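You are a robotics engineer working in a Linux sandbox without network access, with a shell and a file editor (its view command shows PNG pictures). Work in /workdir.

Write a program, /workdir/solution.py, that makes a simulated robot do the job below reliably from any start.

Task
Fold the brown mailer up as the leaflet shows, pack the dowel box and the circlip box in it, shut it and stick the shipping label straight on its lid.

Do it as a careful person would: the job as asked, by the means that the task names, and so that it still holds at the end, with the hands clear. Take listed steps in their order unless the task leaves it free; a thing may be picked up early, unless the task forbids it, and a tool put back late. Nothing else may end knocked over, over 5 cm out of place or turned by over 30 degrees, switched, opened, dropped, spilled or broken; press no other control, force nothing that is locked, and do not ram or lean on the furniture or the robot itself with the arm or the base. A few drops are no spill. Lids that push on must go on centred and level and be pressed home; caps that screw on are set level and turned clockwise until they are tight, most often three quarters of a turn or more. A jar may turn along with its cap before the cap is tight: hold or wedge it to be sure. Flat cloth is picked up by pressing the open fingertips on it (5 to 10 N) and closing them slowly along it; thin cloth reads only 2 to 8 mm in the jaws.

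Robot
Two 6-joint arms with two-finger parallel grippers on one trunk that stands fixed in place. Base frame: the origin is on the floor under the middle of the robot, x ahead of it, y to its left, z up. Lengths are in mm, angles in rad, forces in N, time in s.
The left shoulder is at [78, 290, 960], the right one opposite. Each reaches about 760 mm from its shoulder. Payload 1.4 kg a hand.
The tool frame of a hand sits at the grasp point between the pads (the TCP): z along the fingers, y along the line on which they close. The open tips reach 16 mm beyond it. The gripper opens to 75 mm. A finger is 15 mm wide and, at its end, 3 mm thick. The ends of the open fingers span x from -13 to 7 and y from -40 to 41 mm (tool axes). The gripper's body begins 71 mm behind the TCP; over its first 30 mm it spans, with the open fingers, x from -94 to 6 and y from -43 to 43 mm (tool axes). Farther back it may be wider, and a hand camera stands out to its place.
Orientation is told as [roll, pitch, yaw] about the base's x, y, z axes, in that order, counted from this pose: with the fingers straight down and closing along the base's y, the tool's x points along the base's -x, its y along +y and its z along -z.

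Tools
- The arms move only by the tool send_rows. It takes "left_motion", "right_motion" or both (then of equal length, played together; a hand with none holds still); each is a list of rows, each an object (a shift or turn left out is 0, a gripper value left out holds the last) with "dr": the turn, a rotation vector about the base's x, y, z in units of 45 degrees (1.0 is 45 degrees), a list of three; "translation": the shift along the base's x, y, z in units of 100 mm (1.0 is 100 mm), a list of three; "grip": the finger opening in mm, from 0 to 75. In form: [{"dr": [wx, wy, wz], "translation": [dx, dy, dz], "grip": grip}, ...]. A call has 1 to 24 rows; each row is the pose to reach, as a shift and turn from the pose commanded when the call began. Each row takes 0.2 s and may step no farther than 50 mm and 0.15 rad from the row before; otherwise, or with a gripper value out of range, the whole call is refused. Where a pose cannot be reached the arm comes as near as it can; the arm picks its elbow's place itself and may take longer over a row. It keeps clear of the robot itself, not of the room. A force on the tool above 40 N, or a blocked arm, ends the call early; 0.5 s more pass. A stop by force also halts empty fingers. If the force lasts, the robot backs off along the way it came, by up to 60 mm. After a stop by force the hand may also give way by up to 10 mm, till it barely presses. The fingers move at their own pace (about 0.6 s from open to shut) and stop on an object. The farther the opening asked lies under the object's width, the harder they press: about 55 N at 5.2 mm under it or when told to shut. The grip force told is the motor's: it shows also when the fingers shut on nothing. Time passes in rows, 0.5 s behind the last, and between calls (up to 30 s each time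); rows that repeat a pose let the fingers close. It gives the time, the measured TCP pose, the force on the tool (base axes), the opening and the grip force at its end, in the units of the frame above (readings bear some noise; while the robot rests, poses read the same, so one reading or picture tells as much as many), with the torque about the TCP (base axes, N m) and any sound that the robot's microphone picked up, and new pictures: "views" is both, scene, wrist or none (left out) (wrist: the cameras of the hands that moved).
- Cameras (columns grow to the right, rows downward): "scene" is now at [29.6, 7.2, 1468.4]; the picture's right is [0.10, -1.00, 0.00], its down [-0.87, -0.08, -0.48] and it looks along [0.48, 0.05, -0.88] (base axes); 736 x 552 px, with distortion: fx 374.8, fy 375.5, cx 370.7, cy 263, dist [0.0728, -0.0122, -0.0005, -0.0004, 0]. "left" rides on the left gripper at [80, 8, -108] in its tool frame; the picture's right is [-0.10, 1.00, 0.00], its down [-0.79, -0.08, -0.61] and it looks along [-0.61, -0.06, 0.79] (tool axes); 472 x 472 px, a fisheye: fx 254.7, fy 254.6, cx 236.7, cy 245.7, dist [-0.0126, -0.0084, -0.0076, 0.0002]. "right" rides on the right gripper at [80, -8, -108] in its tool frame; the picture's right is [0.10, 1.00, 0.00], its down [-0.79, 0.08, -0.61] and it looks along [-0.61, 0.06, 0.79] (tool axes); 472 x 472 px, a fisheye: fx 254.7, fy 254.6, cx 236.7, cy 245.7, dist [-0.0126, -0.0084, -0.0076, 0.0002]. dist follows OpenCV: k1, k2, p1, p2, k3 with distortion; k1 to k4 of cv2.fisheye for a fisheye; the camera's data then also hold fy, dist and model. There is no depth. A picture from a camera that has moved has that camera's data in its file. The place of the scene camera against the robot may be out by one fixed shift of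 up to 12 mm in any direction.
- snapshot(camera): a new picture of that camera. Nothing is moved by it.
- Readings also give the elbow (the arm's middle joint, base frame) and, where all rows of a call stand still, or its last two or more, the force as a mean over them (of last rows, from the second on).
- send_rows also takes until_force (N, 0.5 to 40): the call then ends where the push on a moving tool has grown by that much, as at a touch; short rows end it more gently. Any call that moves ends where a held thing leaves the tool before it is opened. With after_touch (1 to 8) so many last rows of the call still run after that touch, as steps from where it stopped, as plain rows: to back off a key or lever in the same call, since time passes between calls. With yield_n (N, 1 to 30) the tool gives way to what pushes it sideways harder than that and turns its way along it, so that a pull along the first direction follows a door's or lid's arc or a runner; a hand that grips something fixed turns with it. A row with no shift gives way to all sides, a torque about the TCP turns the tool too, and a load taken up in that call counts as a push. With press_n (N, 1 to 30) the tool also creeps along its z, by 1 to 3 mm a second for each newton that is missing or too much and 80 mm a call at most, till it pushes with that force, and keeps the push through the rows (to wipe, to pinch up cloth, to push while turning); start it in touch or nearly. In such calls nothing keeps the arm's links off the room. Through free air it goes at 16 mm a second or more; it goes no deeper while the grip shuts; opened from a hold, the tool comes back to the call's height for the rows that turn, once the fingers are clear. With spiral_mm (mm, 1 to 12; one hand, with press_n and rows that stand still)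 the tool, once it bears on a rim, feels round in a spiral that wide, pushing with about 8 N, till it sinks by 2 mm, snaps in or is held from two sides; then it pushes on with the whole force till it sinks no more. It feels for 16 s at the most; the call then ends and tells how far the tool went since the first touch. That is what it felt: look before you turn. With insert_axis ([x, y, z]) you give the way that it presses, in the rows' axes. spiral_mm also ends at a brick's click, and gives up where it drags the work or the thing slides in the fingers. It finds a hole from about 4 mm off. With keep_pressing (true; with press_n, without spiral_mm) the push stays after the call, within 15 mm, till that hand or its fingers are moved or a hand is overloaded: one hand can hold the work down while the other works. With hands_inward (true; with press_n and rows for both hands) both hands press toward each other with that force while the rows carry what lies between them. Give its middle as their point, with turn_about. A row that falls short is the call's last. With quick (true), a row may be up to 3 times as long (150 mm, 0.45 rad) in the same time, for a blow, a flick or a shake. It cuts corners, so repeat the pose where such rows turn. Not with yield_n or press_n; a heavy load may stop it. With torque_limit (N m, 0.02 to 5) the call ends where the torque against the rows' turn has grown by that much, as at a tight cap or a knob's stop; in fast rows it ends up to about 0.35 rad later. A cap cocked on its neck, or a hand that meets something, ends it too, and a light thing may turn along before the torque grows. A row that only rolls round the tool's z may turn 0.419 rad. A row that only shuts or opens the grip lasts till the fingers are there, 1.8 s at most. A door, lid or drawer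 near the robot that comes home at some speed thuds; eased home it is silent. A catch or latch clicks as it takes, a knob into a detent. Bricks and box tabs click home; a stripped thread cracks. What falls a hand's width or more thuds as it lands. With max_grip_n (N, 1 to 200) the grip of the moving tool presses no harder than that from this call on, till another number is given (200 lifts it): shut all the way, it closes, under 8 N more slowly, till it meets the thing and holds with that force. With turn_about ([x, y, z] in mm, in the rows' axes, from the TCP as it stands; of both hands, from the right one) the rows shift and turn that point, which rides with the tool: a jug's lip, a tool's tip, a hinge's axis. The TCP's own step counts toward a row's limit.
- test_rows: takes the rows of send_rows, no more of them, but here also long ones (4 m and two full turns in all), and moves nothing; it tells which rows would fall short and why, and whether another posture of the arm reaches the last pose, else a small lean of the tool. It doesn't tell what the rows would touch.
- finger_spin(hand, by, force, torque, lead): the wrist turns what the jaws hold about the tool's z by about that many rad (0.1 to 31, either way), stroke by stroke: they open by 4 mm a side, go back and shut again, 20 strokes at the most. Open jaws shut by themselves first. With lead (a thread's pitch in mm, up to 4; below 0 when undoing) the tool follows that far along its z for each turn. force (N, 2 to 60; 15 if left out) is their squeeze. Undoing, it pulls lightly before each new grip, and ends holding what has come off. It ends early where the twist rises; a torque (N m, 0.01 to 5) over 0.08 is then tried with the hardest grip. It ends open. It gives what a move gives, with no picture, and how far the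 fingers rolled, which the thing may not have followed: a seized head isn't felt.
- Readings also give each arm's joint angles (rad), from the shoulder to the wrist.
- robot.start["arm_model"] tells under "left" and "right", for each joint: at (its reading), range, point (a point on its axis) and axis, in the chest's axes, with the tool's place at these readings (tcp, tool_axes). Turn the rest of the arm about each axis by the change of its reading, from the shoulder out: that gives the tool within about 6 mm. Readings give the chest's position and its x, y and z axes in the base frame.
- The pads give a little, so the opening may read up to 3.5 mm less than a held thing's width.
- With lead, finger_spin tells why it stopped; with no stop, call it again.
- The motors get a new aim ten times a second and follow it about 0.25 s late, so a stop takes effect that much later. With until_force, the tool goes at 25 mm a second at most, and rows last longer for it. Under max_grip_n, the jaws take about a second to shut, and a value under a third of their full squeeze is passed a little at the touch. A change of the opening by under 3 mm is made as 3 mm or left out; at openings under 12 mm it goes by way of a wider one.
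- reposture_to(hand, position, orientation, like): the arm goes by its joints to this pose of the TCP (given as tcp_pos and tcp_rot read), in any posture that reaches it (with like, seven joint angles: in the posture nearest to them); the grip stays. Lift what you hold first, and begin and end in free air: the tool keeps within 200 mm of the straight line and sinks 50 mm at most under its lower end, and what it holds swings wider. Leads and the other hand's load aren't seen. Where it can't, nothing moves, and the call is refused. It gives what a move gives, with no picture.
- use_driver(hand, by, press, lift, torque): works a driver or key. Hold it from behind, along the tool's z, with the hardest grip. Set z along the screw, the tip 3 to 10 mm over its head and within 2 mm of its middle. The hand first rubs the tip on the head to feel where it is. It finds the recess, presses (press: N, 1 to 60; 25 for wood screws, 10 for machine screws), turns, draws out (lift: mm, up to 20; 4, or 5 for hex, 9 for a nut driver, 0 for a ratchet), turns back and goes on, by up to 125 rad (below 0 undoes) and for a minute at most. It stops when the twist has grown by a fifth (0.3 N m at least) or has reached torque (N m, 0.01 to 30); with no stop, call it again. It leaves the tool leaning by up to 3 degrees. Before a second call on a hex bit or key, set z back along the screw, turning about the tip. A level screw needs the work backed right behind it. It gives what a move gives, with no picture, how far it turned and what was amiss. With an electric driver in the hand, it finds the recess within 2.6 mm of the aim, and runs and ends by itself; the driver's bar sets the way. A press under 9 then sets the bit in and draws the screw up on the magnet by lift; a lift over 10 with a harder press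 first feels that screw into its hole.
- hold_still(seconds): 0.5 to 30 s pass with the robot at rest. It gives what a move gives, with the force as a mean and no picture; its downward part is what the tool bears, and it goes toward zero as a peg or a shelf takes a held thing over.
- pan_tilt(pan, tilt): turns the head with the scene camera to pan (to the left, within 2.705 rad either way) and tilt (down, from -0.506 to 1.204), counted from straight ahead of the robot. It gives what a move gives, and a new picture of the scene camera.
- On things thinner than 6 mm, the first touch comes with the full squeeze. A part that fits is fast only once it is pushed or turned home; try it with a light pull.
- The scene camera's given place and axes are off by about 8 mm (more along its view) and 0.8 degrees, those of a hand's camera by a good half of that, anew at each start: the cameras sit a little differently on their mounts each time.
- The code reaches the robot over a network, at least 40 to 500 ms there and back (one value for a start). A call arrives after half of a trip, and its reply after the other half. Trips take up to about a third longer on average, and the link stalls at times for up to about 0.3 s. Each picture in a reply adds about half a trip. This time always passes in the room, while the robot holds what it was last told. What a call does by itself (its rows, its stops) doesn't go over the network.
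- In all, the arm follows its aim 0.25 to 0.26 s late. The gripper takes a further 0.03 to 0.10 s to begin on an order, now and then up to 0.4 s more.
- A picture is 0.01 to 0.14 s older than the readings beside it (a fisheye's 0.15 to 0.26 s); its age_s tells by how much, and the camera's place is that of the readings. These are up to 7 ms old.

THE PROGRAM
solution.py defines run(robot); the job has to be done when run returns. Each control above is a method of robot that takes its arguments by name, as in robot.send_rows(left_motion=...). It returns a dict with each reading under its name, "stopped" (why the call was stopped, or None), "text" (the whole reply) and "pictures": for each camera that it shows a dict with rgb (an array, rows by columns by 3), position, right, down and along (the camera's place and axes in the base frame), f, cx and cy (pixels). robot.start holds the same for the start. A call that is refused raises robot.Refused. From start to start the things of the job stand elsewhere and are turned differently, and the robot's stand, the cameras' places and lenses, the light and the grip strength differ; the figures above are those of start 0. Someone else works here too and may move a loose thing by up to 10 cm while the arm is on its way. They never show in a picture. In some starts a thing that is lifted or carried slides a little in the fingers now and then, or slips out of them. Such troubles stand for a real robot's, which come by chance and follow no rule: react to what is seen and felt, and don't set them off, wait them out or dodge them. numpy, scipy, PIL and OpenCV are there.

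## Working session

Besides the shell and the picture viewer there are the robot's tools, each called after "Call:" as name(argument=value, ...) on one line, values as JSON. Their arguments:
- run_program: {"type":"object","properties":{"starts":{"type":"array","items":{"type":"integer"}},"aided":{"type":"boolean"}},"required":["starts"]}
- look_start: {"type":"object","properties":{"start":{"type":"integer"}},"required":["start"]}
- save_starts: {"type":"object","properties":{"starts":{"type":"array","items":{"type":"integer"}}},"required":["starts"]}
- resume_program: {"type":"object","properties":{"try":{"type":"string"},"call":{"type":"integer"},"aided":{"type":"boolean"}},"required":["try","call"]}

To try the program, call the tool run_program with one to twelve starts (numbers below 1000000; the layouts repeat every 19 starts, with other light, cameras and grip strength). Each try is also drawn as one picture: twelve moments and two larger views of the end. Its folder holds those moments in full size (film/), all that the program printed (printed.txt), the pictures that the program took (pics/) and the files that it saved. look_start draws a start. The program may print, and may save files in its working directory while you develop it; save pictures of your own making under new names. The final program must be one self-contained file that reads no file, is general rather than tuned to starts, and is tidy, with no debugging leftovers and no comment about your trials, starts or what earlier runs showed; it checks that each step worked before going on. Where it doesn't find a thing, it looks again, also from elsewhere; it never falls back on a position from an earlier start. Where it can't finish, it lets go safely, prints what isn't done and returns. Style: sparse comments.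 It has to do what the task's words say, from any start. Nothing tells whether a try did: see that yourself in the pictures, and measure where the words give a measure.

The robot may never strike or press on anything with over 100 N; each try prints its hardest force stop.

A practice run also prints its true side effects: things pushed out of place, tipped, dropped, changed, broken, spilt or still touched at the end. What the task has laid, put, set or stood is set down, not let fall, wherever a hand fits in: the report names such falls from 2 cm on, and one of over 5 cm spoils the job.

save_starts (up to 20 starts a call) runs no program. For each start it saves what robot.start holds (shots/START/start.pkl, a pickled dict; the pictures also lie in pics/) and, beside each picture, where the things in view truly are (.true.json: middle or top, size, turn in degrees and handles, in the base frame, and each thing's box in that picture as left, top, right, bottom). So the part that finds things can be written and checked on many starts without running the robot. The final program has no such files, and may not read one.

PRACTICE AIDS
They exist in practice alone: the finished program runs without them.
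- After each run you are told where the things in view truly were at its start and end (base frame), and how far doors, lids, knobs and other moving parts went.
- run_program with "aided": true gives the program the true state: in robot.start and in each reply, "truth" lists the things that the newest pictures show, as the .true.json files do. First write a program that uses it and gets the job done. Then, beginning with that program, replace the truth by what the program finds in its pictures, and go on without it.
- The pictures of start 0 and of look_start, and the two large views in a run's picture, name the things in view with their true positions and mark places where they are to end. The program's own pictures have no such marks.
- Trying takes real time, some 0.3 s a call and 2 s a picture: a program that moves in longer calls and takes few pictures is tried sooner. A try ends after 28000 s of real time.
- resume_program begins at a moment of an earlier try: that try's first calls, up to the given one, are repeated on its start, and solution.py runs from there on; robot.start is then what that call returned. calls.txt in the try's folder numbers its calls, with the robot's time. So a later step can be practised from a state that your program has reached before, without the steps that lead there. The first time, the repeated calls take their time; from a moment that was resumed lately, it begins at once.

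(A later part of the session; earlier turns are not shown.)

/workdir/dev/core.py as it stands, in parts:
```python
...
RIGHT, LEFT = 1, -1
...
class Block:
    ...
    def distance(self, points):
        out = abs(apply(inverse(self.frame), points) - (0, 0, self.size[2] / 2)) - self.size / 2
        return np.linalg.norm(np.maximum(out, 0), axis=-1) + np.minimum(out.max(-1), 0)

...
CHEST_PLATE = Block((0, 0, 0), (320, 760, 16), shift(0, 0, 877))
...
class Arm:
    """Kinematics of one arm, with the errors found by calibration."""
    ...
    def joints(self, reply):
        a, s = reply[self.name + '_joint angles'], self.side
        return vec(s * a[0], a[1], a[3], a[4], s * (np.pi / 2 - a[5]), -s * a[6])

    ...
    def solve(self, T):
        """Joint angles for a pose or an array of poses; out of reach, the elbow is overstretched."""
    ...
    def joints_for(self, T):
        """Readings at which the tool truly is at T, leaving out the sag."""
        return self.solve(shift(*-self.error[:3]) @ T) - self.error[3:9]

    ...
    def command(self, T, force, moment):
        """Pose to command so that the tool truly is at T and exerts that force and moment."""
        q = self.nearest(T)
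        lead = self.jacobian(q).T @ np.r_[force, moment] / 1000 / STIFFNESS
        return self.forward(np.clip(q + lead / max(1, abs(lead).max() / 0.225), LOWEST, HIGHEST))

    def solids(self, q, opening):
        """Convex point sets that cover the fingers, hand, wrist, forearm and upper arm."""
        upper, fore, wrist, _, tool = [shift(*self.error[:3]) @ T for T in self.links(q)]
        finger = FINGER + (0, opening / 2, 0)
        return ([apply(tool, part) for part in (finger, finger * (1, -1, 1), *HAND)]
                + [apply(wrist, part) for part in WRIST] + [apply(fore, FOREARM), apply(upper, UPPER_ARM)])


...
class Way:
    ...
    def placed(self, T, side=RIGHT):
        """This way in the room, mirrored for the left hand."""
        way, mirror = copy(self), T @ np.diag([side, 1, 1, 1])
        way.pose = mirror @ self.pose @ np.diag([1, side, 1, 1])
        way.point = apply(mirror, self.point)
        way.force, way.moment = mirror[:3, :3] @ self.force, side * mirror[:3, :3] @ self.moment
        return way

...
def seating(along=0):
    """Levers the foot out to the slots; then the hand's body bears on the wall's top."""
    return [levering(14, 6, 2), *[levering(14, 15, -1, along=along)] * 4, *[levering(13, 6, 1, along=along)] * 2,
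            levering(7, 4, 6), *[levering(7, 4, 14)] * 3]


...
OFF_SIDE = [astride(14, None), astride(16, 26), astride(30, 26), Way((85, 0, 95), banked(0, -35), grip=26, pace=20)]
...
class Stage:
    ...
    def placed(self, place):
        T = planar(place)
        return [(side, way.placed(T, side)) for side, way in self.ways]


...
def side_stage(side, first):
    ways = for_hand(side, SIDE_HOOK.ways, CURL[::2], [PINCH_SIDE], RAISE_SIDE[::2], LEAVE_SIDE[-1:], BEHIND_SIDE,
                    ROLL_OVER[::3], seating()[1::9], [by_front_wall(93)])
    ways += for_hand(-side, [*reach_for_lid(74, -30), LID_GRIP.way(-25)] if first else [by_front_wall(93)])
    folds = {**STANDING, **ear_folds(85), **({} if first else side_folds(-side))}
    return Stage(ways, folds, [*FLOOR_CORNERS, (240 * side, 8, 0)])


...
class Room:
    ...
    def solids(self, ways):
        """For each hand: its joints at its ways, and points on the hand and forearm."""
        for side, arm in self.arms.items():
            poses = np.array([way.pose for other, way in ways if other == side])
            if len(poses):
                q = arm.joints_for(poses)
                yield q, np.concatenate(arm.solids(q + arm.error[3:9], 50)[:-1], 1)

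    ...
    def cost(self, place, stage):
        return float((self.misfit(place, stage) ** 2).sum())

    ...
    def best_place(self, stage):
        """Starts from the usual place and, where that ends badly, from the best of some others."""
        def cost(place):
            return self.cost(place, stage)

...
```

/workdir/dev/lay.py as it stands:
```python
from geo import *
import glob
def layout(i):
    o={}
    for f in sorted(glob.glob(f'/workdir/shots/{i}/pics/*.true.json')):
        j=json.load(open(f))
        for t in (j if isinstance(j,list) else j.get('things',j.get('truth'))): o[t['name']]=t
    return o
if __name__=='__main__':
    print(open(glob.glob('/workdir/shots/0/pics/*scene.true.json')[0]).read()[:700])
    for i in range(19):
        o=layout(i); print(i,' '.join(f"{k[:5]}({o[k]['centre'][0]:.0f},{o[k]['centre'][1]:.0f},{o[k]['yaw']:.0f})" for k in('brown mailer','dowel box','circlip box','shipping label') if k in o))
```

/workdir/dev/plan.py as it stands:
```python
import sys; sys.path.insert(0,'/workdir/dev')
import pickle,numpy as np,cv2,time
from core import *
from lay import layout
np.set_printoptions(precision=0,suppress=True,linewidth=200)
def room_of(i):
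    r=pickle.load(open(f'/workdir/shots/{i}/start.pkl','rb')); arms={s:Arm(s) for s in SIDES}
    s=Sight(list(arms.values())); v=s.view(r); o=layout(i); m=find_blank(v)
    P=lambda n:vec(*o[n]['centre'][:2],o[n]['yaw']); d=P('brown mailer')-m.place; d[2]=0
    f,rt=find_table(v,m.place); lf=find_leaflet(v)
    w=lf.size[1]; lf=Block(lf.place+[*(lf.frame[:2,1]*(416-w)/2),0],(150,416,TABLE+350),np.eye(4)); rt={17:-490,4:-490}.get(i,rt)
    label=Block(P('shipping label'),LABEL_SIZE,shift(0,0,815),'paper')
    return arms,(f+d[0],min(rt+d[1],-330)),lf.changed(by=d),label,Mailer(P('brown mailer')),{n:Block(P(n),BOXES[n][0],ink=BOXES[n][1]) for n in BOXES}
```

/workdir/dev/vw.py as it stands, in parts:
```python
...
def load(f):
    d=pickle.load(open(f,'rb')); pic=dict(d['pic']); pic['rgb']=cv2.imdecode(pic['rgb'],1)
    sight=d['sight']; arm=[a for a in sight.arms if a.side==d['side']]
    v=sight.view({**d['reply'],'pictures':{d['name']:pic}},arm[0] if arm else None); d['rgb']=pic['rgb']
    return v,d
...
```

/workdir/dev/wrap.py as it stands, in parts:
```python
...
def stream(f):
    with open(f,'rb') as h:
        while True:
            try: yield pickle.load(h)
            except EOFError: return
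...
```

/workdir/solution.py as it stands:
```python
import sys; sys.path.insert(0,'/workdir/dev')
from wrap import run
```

```bash
cd /workdir && sed -n '/== 11/,$p' runs/103_start41/log.txt | cut -c1-175 | uniq -f 1 | head -70; echo; sed -n '/^196 /,/^224 /p' runs/103_start55/log.txt | grep -v '!! left' | cut -c1-175; grep -n "CHEST_PLATE" -B1 -A1 src/b_arm.py src/a_geometry.py | head -20; sed -n '/def solids/,/^$/p' src/b_arm.py
```

```text
307 == 11 the label t=669 real=1609
309   fit paper [ 459.  353. -127.] share 1.00 err 4.0,-1.9,-0.4 [1]
311 stick_label/take_label L[-377.   38.   75.] lag[-0. -4. -0.] f[-0. -0.  0.] g29.6 M421,-8,-86 
312 stick_label/take_label L[-377.   38.   75.] lag[-0.  2. 10.] f[ 0. -1.  2.] g0.4 M421,-8,-86 
313 stick_label/take_label L[-412.   -2.  135.] lag[ 1. -4. -2.] f[-0. -0. -1.] g0.4 M421,-8,-86 
314   fit card [422. -10. -87.] share 0.91 err 1.3,-1.5,-0.6  [1]
317 stick_label/lay_label L[ 20. -25.  69.] lag[-1. -1.  3.] f[0. 0. 0.] g0.4 M421,-8,-86 
319   fit paper [14.  3.  0.] share 0.89 err 0.6,-2.4,-0.2 [2]
319   fit paper [14.  3.  0.] share 0.90 err 0.6,-2.4,-0.2 [2]
319   fit paper [14.  3.  0.] share 0.90 err 0.6,-2.4,-0.3 [2]
319   like None None 425
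319   like None None 794
321 stick_label/press/press R[20. 25. 63.] lag[ 3.  2. -1.] f[ 0. -1.  4.] g0.0 M421,-8,-86 
322 stick_label/press/press R[20. 25. 62.] lag[ 3.  1. -2.] f[-0.  1.  8.] g0.0 M421,-8,-86 
323 stick_label L[ 20. -25.  69.] lag[-1.  2.  8.] f[-1. -0.  0.] g8.7 M421,-8,-86 
324 stick_label L[-30. -49. 114.] lag[ 0. -5. -3.] f[ 2.  1. -1.] g8.7 M421,-8,-86 
325 !! left hand out of reach, approached as far as the arm can: row 1 (row 1: the arm would meet the other arm; short by 18.0 mm and 0.0 rad)
326 !! left hand out of reach, approached as far as the arm can: row 1 (row 1: the arm would meet the other arm; short by 29.0 mm and 0.122 rad)
327 !! left hand out of reach, approached as far as the arm can: row 1 (row 1: the arm would meet the other arm; short by 20.0 mm and 0.087 rad)
328 !! left hand out of reach, approached as far as the arm can: row 1 (row 1: the arm would meet the other arm; short by 32.0 mm and 0.14 rad)
329 !! left hand out of reach, approached as far as the arm can: row 1 (row 1: the arm would meet the other arm; short by 37.0 mm and 0.14 rad)
331 !! left hand out of reach, approached as far as the arm can: row 1 (row 1: the arm would meet the other arm; short by 36.0 mm and 0.14 rad)
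333 stick_label/release R[20. 25. 91.] lag[ 4.  0. -5.] f[-0. -3. -1.] g0.0 M421,-8,-86 
335 stick_label/press/press R[20.  0. 63.] lag[ 3.  1. -3.] f[0. 1. 4.] g0.0 M421,-8,-86 
336 stick_label/press/press R[20.  0. 61.] lag[ 4.  1. -1.] f[-0. -0.  8.] g0.0 M421,-8,-86 
337 stick_label/release R[20.  0. 91.] lag[ 2. -0. -3.] f[ 0.  0. -1.] g0.0 M421,-8,-86 
339 stick_label/press/press R[  2. -28.  63.] lag[ 2.  4. -3.] f[-0.  0.  2.] g0.0 M421,-8,-86 
340 stick_label/press/press R[  2. -28.  56.] lag[2. 4. 2.] f[ 1. -0.  8.] g0.0 M421,-8,-86 
341 stick_label/release R[  2. -28.  91.] lag[ 3.  4. -8.] f[-0.  2. -0.] g0.0 M421,-8,-86 
343 stick_label/press/press R[ 38. -28.  63.] lag[ 2.  4. -3.] f[-1.  1.  2.] g0.0 M421,-8,-86 
344 stick_label/press/press R[ 38. -28.  57.] lag[2. 4. 1.] f[-1. -1.  8.] g0.0 M421,-8,-86 
345 stick_label/release R[ 38. -28.  91.] lag[ 1.  7. -8.] f[-0.  1. -2.] g0.0 M421,-8,-86 
347 stick_label/press/press R[38. 28. 63.] lag[ 2.  1. -1.] f[-1. -1.  3.] g0.0 M421,-8,-86 
348 stick_label/press/press R[38. 28. 58.] lag[3. 1. 2.] f[ 0. -1. 10.] g0.0 M421,-8,-86 
349 stick_label/release R[38. 28. 91.] lag[ 3.  0. -5.] f[-1.  2. -0.] g0.0 M421,-8,-86 
351 !! right hand out of reach, approached as far as the arm can: row 3 (row 3: the arm would meet the other arm; short by 6.0 mm and 0.0 rad)
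352 !! right hand out of reach, approached as far as the arm can: row 1 (row 1: the arm would meet the other arm; short by 10.0 mm and 0.017 rad)
353 !! right hand out of reach, approached as far as the arm can: row 1 (row 1: the arm would meet the other arm; short by 9.0 mm and 0.017 rad)
353 stick_label/press/press R[ 2. 28. 63.] lag[0. 1. 9.] f[ 1. -1.  0.] g0.0 M421,-8,-86 
354 !! right hand out of reach, approached as far as the arm can: row 1 (row 1: the arm would meet the other arm; short by 12.0 mm and 0.017 rad)
355 !! right hand out of reach, approached as far as the arm can: row 1 (row 1: the arm would meet the other arm; short by 13.0 mm and 0.017 rad)
355 stick_label/press/press R[ 2. 28. 55.] lag[ 0.  2. 17.] f[ 0. -0.  1.] g0.0 M421,-8,-86 
356 !! right hand out of reach, approached as far as the arm can: row 1 (row 1: the arm would meet the other arm; short by 9.0 mm and 0.017 rad)
357 stick_label/release R[ 2. 28. 91.] lag[ 2.  0. -5.] f[ 1. -4.  0.] g0.0 M421,-8,-86 
360   fit card [423.  -9. -85.] share 0.48 err 1.6,-1.5,0.6  [1]
360   fit card [427. -57. -85.] share 0.70 err 6.2,-49.1,1.4  [1]
362   fit paper [20.  3.  0.] share 0.12 err 8.2,-55.8,1.8 [2]
362   fit paper [ 21. -22.  10.] share 0.05 err -16.9,-59.0,11.3 [2]
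362   fit paper [-29.  27.   5.] share 0.44 err 27.0,-4.7,5.9 [2]
362   like None None -149
362   like None None 443
363 == end tf=88 rlw=103 lid=91 rfe=90 rbe=90 rwt=91 row=90 riw=88 bw=91 fw=89 llw=103 lbe=90 lfe=90 low=90 lwt=85 liw=94 {'dowel box': ([427.0, -36.0, 751.0], -175.0, 0), 'ci

src/b_arm.py-9-WRIST_TO_TCP = vec(44, 0, 166.3)
src/b_arm.py:10:CHEST_PLATE = Block((0, 0, 0), (320, 760, 16), shift(0, 0, 877))
src/b_arm.py-11-
    def solids(self, q, opening):
        """Convex point sets that cover the fingers, hand, wrist, forearm and upper arm."""
        upper, fore, wrist, _, tool = [shift(*self.error[:3]) @ T for T in self.links(q)]
        finger = FINGER + (0, opening / 2, 0)
        return ([apply(tool, part) for part in (finger, finger * (1, -1, 1), *HAND)]
                + [apply(wrist, part) for part in WRIST] + [apply(fore, FOREARM), apply(upper, UPPER_ARM)])
```

```bash
cd /workdir && sed -n '/== 6/,/== 8/p' runs/103_start55/log.txt | grep -v '!! left' | cut -c1-175 | sed -n '20,48p'; cat src/b_arm.py; ls runs/103_start41/film; python - <<'E'
import cv2,numpy as np,glob
f=sorted(glob.glob('runs/103_start41/film/*'))
print(f[-4:])
E
```

```text
195 first_side/latch_side/renew_hold R[37. 54. 62.] lag[ 4. -6. -7.] f[1. 1. 9.] g2.2 M333,134,-95 
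197 first_side/latch_side/roll_side L[-42. -10.  66.] lag[-7. -0. -2.] f[-2.  1.  2.] g54.6 M333,134,-95 low=90 lwt=69 liw=25
198 first_side/latch_side/roll_side L[-46.   2.  40.] lag[ 1. -2.  2.] f[-2. -1.  2.] g47.6 M333,134,-95 lwt=73 liw=48
199 first_side/latch_side/roll_side L[-66.  20.  26.] lag[1. 0. 2.] f[ 0. -1.  1.] g29.1 M335,135,-96 lwt=99 liw=54
200 !! stopped in row 12 (left hand): the held thing left the tool; the commanded pose is now the measured one
201 !! heard: click, click
202 first_side/latch_side/seat_side L[-87.  22.   7.] lag[-3.  2.  3.] f[ 1. -1. 20.] g13.7 M337,134,-97 lwt=94 liw=86
206 first_side/latch_side/seat_side L[-85.   0.  95.] lag[  0.  24. -86.] f[ 3. -0. 17.] g25.5 M337,135,-97 
215   fit card [329. 134. -98.] share 0.99 err -8.1,-0.9,-0.9 bw=92(91) lid=-30(-27) [1]
215   fit card [329. 134. -98.] share 0.99 err -8.1,-0.9,-0.9 low=88(90) lwt=88(94) liw=91(85) lbe=90(90) lfe=90(90) bw=92(91) lid=-30(-27) [1]
215 == 7 the other side t=453 real=1141
217 second_side/take_front L[-52. -52.  42.] lag[-1.  0.  2.] f[ 1.  0. -0.] g33.6 M336,135,-97 
218 second_side/take_front/pinch L[-52. -52.  42.] lag[-2. -2.  1.] f[ 0. -1.  2.] g2.5 M336,135,-97 
219 ond_side/take_front/hold_front/hold/renew_hold L[-52. -52.  42.] lag[-3. -1.  0.] f[-0. -2. 15.] g2.5 M336,135,-97 
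220 second_side/take_front/hand_over/release R[165.  86. 156.] lag[-1. -7. -7.] f[-0.  1. -1.] g60.2 M336,135,-97 lid=-24
222   fit card [327. 135. -98.] share 0.81 err -8.7,-0.4,-0.9  [1]
224 second_side/carry L[91. -3. 42.] lag[1. 1. 2.] f[-1.  0.  0.] g2.5 M375,-8,-91 
225 second_side/carry L[91. -4. 42.] lag[1. 1. 2.] f[-0. -1.  2.] g2.5 M375,-8,-91 
226   fit card [365. -11. -91.] share 0.73 err -9.9,-2.6,-0.4  [1]
227 second_side/carry/renew_hold L[-52. -52.  42.] lag[-3.  1.  1.] f[-2. -2. 13.] g2.5 M376,-10,-91 
229 second_side/raise_side/hook R[222.   8.   0.] lag[ 0. -2. -1.] f[ 0. -0.  6.] g36.1 M376,-10,-92 
230 second_side/raise_side/hook R[214.   8.  19.] lag[-2. -2. -6.] f[ 5.  0. -0.] g36.4 M375,-11,-92 rwt=3 row=3
231 second_side/raise_side/hook R[214.   8.  19.] lag[ 1. -3. -5.] f[8. 1. 0.] g36.7 M375,-11,-92 riw=3 row=0
232 second_side/raise_side R[178. -10.  30.] lag[11. -3. -6.] f[5. 0. 2.] g36.4 M376,-10,-92 riw=18 rwt=17
233 second_side/raise_side/pinch R[172. -10.  38.] lag[ 0. -2. -1.] f[ 1. -0.  2.] g2.0 M376,-10,-92 riw=24 rwt=21 row=9
234 second_side/raise_side R[ 83. -10.  91.] lag[-0. -1.  5.] f[4. 0. 3.] g2.2 M376,-10,-92 riw=-2 rwt=6 row=90
235 second_side/raise_side R[185. -10. 128.] lag[-1. -3. -1.] f[ 1. -1.  0.] g61.9 M376,-10,-92 riw=6
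236   fit card [366. -11. -93.] share 0.89 err -9.6,-1.1,-0.7 bw=93(91) lid=-27(-24) [1]
237 second_side/latch_side/renew_hold L[-52. -52.  42.] lag[-3. -1.  0.] f[-0. -3. 14.] g2.5 M376,-10,-92 
# ---------------------------------------------------------------- the arms

DOWN = np.diag([-1.0, 1.0, -1.0])
LOWEST = vec(-2.5, -1.515, 0.37, -1.515, -1.515, -2.039)
HIGHEST = vec(2.5, 2.039, 3.034, 1.515, 1.515, 2.039)
STIFFNESS = vec(80, 80, 80, 12, 10, 10)           # N m / rad, of the joints' control
FLEX = vec(1.0, 1.0, 1.5, 13, 13, 13) * 1e-3      # rad / N m, unseen by the motors
MASSES = vec(1.2, 0.85, 0.4, 0.35, 0.55)
WRIST_TO_TCP = vec(44, 0, 166.3)
CHEST_PLATE = Block((0, 0, 0), (320, 760, 16), shift(0, 0, 877))

FINGER = np.array([(7, 0, 16), (-13, 0, 13), (7, 3, 16), (-13, 3, 13), (6, 9, -9), (-33, 5, -9),
                   (6, 18, -30), (-63, 8, -30), (6, 0, -52), (6, 28, -52), (-40, 28, -52),
                   (-94, 0, -50), (-94, 12, -50), (6, 33, -71), (-44, 33, -71), (-94, 33, -71)], float)
HAND = [cuboid((6, -44, -94), (-43, 0, 43), (-71, -85)), cylinder((-44, 0, -85), (-44, 0, -195), 30),
        cuboid((0, 35, 70), (-6, 6), (-114, -126)), cuboid((70, 102), (-20, 20), (-100, -136))]
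WRIST = [cylinder((30, 0, 0), (100, 0, 0), 33), cylinder((60, 0, 0), (60, 0, 74), 30),
         cylinder((0, -38, 74), (0, 38, 74), 36)]
FOREARM = cylinder((0, 0, 45), (245, 0, 60), 42, 6)
UPPER_ARM = cylinder((0, 0, 0), (0, 0, 290), 55, 4)

# Errors of an arm: shift of its base, joint offsets, shift and turn of its camera.
ARM_ERROR = np.repeat([4, 0.015, 0.045, 5, 0.008], 3)


class Arm:
    """Kinematics of one arm, with the errors found by calibration."""

    def __init__(self, side):
        self.side = side
        self.name = 'right' if side == RIGHT else 'left'
        self.base = vec(60, -300 * side, 960)
        self.error = np.zeros(len(ARM_ERROR))

    def joints(self, reply):
        a, s = reply[self.name + '_joint angles'], self.side
        return vec(s * a[0], a[1], a[3], a[4], s * (np.pi / 2 - a[5]), -s * a[6])

    def read_pose(self, reply):
        turn = Rotation.from_euler('xyz', reply[self.name + '_tcp_rot']).as_matrix()
        return frame(turn @ DOWN, reply[self.name + '_tcp_pos'])

    def links(self, q):
        """Frames of the upper arm, forearm, wrist, hand's shaft and tool."""
        a = np.degrees(np.moveaxis(q, -1, 0))
        upper = frame(rz(a[0]), self.base) @ frame(ry(a[1]), (20, 0, 0))
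        fore = upper @ frame(ry(a[2] - 90), (0, 0, 264))
        wrist = fore @ frame(ry(a[3] - 90), (245, 0, 60)) @ shift(0, 0, -74)
        shaft = wrist @ frame(rx(a[4]))
        return upper, fore, wrist, shaft, shaft @ frame(rz(a[5]) @ DOWN) @ shift(*WRIST_TO_TCP)

    def forward(self, q):
        return self.links(q)[-1]

    def axes(self, q):
        upper, fore, wrist, shaft, tool = self.links(q)
        points = [self.base, upper[:3, 3], fore[:3, 3], apply(wrist, (0, 0, 74)), wrist[:3, 3], wrist[:3, 3]]
        return np.array(points), np.array([(0, 0, 1), *[upper[:3, 1]] * 3, wrist[:3, 0], shaft[:3, 2]]), tool

    def jacobian(self, q):
        points, axes, tool = self.axes(q)
        return np.vstack([np.cross(axes, tool[:3, 3] - points).T, axes.T])

    def solve(self, T):
        """Joint angles for a pose or an array of poses; out of reach, the elbow is overstretched."""
        R = T[..., :3, :3]
        w = T[..., :3, 3] - R @ WRIST_TO_TCP - self.base
        swing = np.arctan2(w[..., 1], w[..., 0])
        M = rz(-np.degrees(swing)) @ R @ DOWN
        pitch = np.arctan2(M[..., 0, 2], M[..., 2, 2])
        x = np.hypot(w[..., 0], w[..., 1]) - 20 + 74 * np.sin(pitch)
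        z = w[..., 2] + 74 * np.cos(pitch)
        fore = np.hypot(245, 60)
        stretch = (x * x + z * z - 264 ** 2 - fore ** 2) / (2 * 264 * fore)
        bend = np.arccos(np.clip(stretch, -1, 1)) - 2 * np.clip(stretch - 1, 0, 0.5)
        shoulder = np.arctan2(x, z) - np.arctan2(fore * np.sin(bend), 264 + fore * np.cos(bend))
        elbow = bend + np.arctan2(60, 245)
        return np.stack([swing, shoulder, elbow, pitch + np.pi - shoulder - elbow,
                         np.arcsin(np.clip(-M[..., 1, 2], -1, 1)), np.arctan2(M[..., 1, 0], M[..., 1, 1])], -1)

    def sag(self, q):
        p, axes, tool = self.axes(q)
        centres = np.array([(p[1] + p[2]) / 2, (p[2] + p[3]) / 2, (p[3] + p[4]) / 2, p[4],
                            apply(tool, (-40, 0, -100))])
        levers = np.array([MASSES[max(j - 1, 0):] @ (centres[max(j - 1, 0):] - p[j]) for j in range(6)])
        return FLEX * (np.cross(levers, (0, 0, -9.81e-3)) * axes).sum(1)

    def true_joints(self, q, error=None):
        error = self.error if error is None else error
        return q + error[3:9] + self.sag(q)

    def true_pose(self, q, error=None):
        error = self.error if error is None else error
        return shift(*error[:3]) @ self.forward(self.true_joints(q, error))

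    def joints_for(self, T):
        """Readings at which the tool truly is at T, leaving out the sag."""
        return self.solve(shift(*-self.error[:3]) @ T) - self.error[3:9]

    def nearest(self, T):
        """Readings within the joints' ranges that bring the tool truly nearest to T."""
        wanted = self.joints_for(T)
        wanted = wanted - self.sag(wanted)
        q, weight = np.clip(wanted, LOWEST, HIGHEST), np.repeat([1, 120], 3)
        for _ in range(0 if (q == wanted).all() else 4):
            slopes = np.vstack([weight[:, None] * self.jacobian(q), 15 * np.eye(6)])
            misses = np.r_[weight * difference(self.true_pose(q), T), np.zeros(6)]
            q = q + lsq_linear(slopes, misses, (LOWEST - q, HIGHEST - q), 'bvls').x
        return q

    def within(self, T):
        """The pose, bent to the joints' ranges where it lies beyond them."""
        q = self.solve(T)
        return T if joint_room(q) > -1 else self.forward(np.clip(q, LOWEST, HIGHEST))

    def command(self, T, force, moment):
        """Pose to command so that the tool truly is at T and exerts that force and moment."""
        q = self.nearest(T)
        lead = self.jacobian(q).T @ np.r_[force, moment] / 1000 / STIFFNESS
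        return self.forward(np.clip(q + lead / max(1, abs(lead).max() / 0.225), LOWEST, HIGHEST))

    def solids(self, q, opening):
        """Convex point sets that cover the fingers, hand, wrist, forearm and upper arm."""
        upper, fore, wrist, _, tool = [shift(*self.error[:3]) @ T for T in self.links(q)]
        finger = FINGER + (0, opening / 2, 0)
        return ([apply(tool, part) for part in (finger, finger * (1, -1, 1), *HAND)]
                + [apply(wrist, part) for part in WRIST] + [apply(fore, FOREARM), apply(upper, UPPER_ARM)])


def joint_room(q):
    return np.degrees(np.minimum(q - LOWEST, HIGHEST - q).min(-1))


00_0s.png
01_77s.png
02_133s.png
03_238s.png
04_332s.png
05_416s.png
06_492s.png
07_546s.png
08_608s.png
09_673s.png
10_732s.png
11_751s.png
['runs/103_start41/film/08_608s.png', 'runs/103_start41/film/09_673s.png', 'runs/103_start41/film/10_732s.png', 'runs/103_start41/film/11_751s.png']
```

View /workdir/runs/103_start41/film.png

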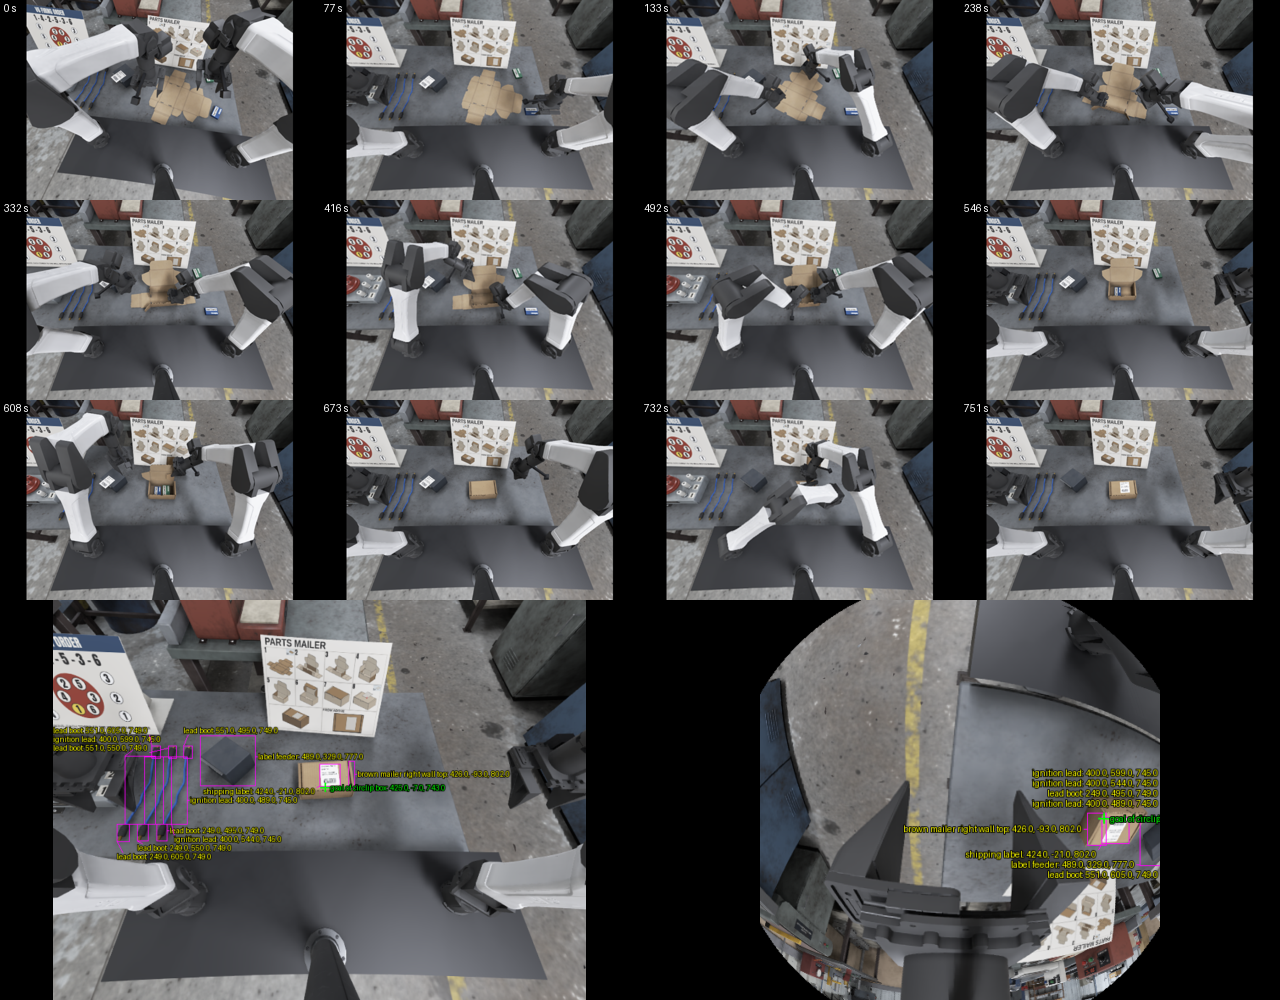

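```bash
cd /workdir && cat > /tmp/c.py <<'E'
import sys; sys.path.insert(0,'/workdir/dev')
from plan import *
from wrap import stream
d='/workdir/runs/103_start55'
job=pickle.load(open(d+'/state07.pkl','rb'))['job']; arm=job.body.arms[LEFT]; nom=Arm(LEFT); print(arm.error[:3],np.degrees(arm.error[3:9]))
def dist(a,q): return np.array([CHEST_PLATE.distance(p).min() for p in a.solids(q,12)])
for n,c,r in stream(d+'/replies.pkl'):
    if 198<=n<=214:
        q=nom.joints(r); print(n,c,np.degrees(q),dist(nom,q),r['left_tcp_pos'])
T=job.mailer.frame
for w in seating()[1::9]+OFF_SIDE:
    p=w.placed(T,LEFT); q=nom.solve(arm.command(p.pose,p.force,p.moment)); qt=arm.joints_for(p.pose)
    print(w.point,np.degrees(q),'cmd',dist(nom,q),'true',dist(arm,qt+arm.error[3:9]))
st=side_stage(LEFT,True); R=job.room; pl=R.best_place(st); print(pl,R.cost(pl,st),job.mailer.place)
E
python /tmp/c.py
```

```text
[-7. -1.  2.] [-1. -0.  0. -2.  1. -3.]
198 send_rows [-21.   8. 145.  -1.   6.  16.] [143. 138. 130. 128.  57.  24. 174. 184. 131. 136.  59.] [338.3, 200.7, 797.1]
199 send_rows [-24.  13. 158. -35.  16.  13.] [150. 147. 134.  75.  80.  69. 127. 134.  69.  85.  54.] [354.6, 209.4, 781.6]
200 send_rows [-23.  17. 161. -45.  17.  11.] [155. 153. 139.  65.  92.  82. 116. 121.  53.  74.  51.] [361.0, 217.2, 780.0]
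201 send_rows [-21.  21. 161. -51.  14.  10.] [163. 160. 146.  66. 101.  93. 113. 114.  42.  66.  47.] [364.7, 216.7, 768.7]
202 send_rows [-21.  22. 161. -51.  13.  10.] [161. 157. 143.  63.  99.  92. 110. 111.  40.  64.  46.] [358.5, 219.0, 761.2]
203 send_rows [-21.  22. 161. -50.  14.  10.] [161. 157. 144.  63. 100.  92. 111. 112.  40.  65.  46.] [358.9, 218.6, 761.5]
204 send_rows [-21.  22. 161. -50.  13.  10.] [162. 156. 142.  63.  99.  91. 111. 112.  40.  65.  46.] [358.5, 214.0, 761.3]
205 send_rows [-21.  22. 161. -50.  13.  10.] [162. 156. 142.  63.  99.  91. 111. 112.  40.  65.  46.] [358.5, 214.0, 761.3]
206 send_rows [-21.  22. 161. -50.  13.  10.] [162. 156. 142.  63.  99.  91. 111. 112.  40.  65.  46.] [358.5, 214.0, 761.3]
207 send_rows [-21.  22. 161. -50.  13.  10.] [162. 156. 142.  63.  99.  91. 111. 112.  40.  65.  46.] [358.5, 214.0, 761.3]
208 send_rows [-21.  22. 161. -50.  13.  10.] [162. 156. 142.  63.  99.  91. 111. 112.  40.  65.  46.] [358.5, 214.1, 761.3]
209 send_rows [-21.  22. 161. -50.  13.  10.] [162. 156. 142.  63.  99.  91. 111. 112.  40.  65.  46.] [358.5, 214.1, 761.3]
210 send_rows [-21.  22. 161. -50.  13.  10.] [162. 156. 142.  63.  99.  91. 111. 112.  40.  65.  46.] [358.5, 214.1, 761.3]
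211 send_rows [-21.  22. 161. -50.  13.  10.] [162. 156. 142.  63.  99.  91. 111. 112.  40.  65.  46.] [358.5, 214.1, 761.3]
212 send_rows [-21.  22. 161. -50.  13.  10.] [162. 156. 142.  63.  99.  91. 111. 112.  40.  65.  46.] [358.5, 214.1, 761.2]
213 send_rows [-21.  22. 161. -50.  13.  10.] [162. 156. 142.  63.  99.  91. 111. 112.  40.  65.  46.] [358.5, 214.2, 761.2]
214 reposture_to [-22.  22. 161. -51.  13.  11.] [163. 157. 144.  64. 100.  92. 111. 112.  41.  65.  46.] [360.9, 211.4, 764.0]
[87. 22. 14.] [-21.  21. 160. -47.  15.   5.] cmd [165. 161. 147.  71. 101.  91. 119. 121.  49.  70.  48.] true [156. 150. 136.  62.  92.  84. 112. 116.  47.  70.  50.]
[87. 22.  7.] [-20.  26. 162. -39.  10.   8.] cmd [142. 139. 125.  47.  83.  80.  96. 100.  35.  57.  43.] true [160. 152. 138.  61.  96.  89. 109. 111.  40.  65.  48.]
[84. 22. 14.] [-21.  21. 160. -47.  12.   9.] cmd [165. 158. 144.  70. 100.  89. 119. 120.  49.  70.  48.] true [156. 149. 135.  62.  92.  83. 112. 116.  47.  70.  50.]
[84. 22. 16.] [-21.  20. 160. -46.  12.   9.] cmd [164. 157. 144.  71.  98.  88. 120. 122.  51.  71.  48.] true [156. 148. 134.  63.  91.  81. 113. 117.  49.  71.  51.]
[84. 22. 30.] [-21.  15. 159. -40.  12.   9.] cmd [159. 152. 139.  76.  88.  77. 128. 132.  64.  81.  53.] true [151. 142. 129.  68.  81.  70. 121. 126.  62.  81.  56.]
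[85.  0. 95.] [-17.  -6. 146.   6.   5.  11.] cmd [144. 137. 131. 143.  60.  26. 196. 204. 162. 163.  61.] true [138. 127. 121. 136.  53.  19. 189. 198. 158. 161.  64.]
[319. 134. -98.] 6.95258488884314 [329. 134. -98.]
```

```bash
cd /workdir && wc -l src/*.py && diff -r src /tmp/src_103 && cat build.py && cat dev/cfg.json
```

```text
  171 src/a_geometry.py
  133 src/b_arm.py
   63 src/c_mailer.py
  263 src/d_vision.py
   77 src/e_sight.py
  187 src/f_motion.py
  344 src/g_paths.py
  247 src/h_plan.py
  668 src/i_job.py
 2153 total
import glob
def text(): return ''.join(open(f).read() for f in sorted(glob.glob('/workdir/src/*.py'))).rstrip()+'\n'
def build(out='/workdir/dev/core.py'): open(out,'w').write(text())
if __name__=='__main__':
    import sys
    build()
    if len(sys.argv)>1: open('/workdir/solution.py','w').write(text() if sys.argv[1]=='final' else "import sys; sys.path.insert(0,'/workdir/dev')\nfrom wrap import run\n")
{}
```

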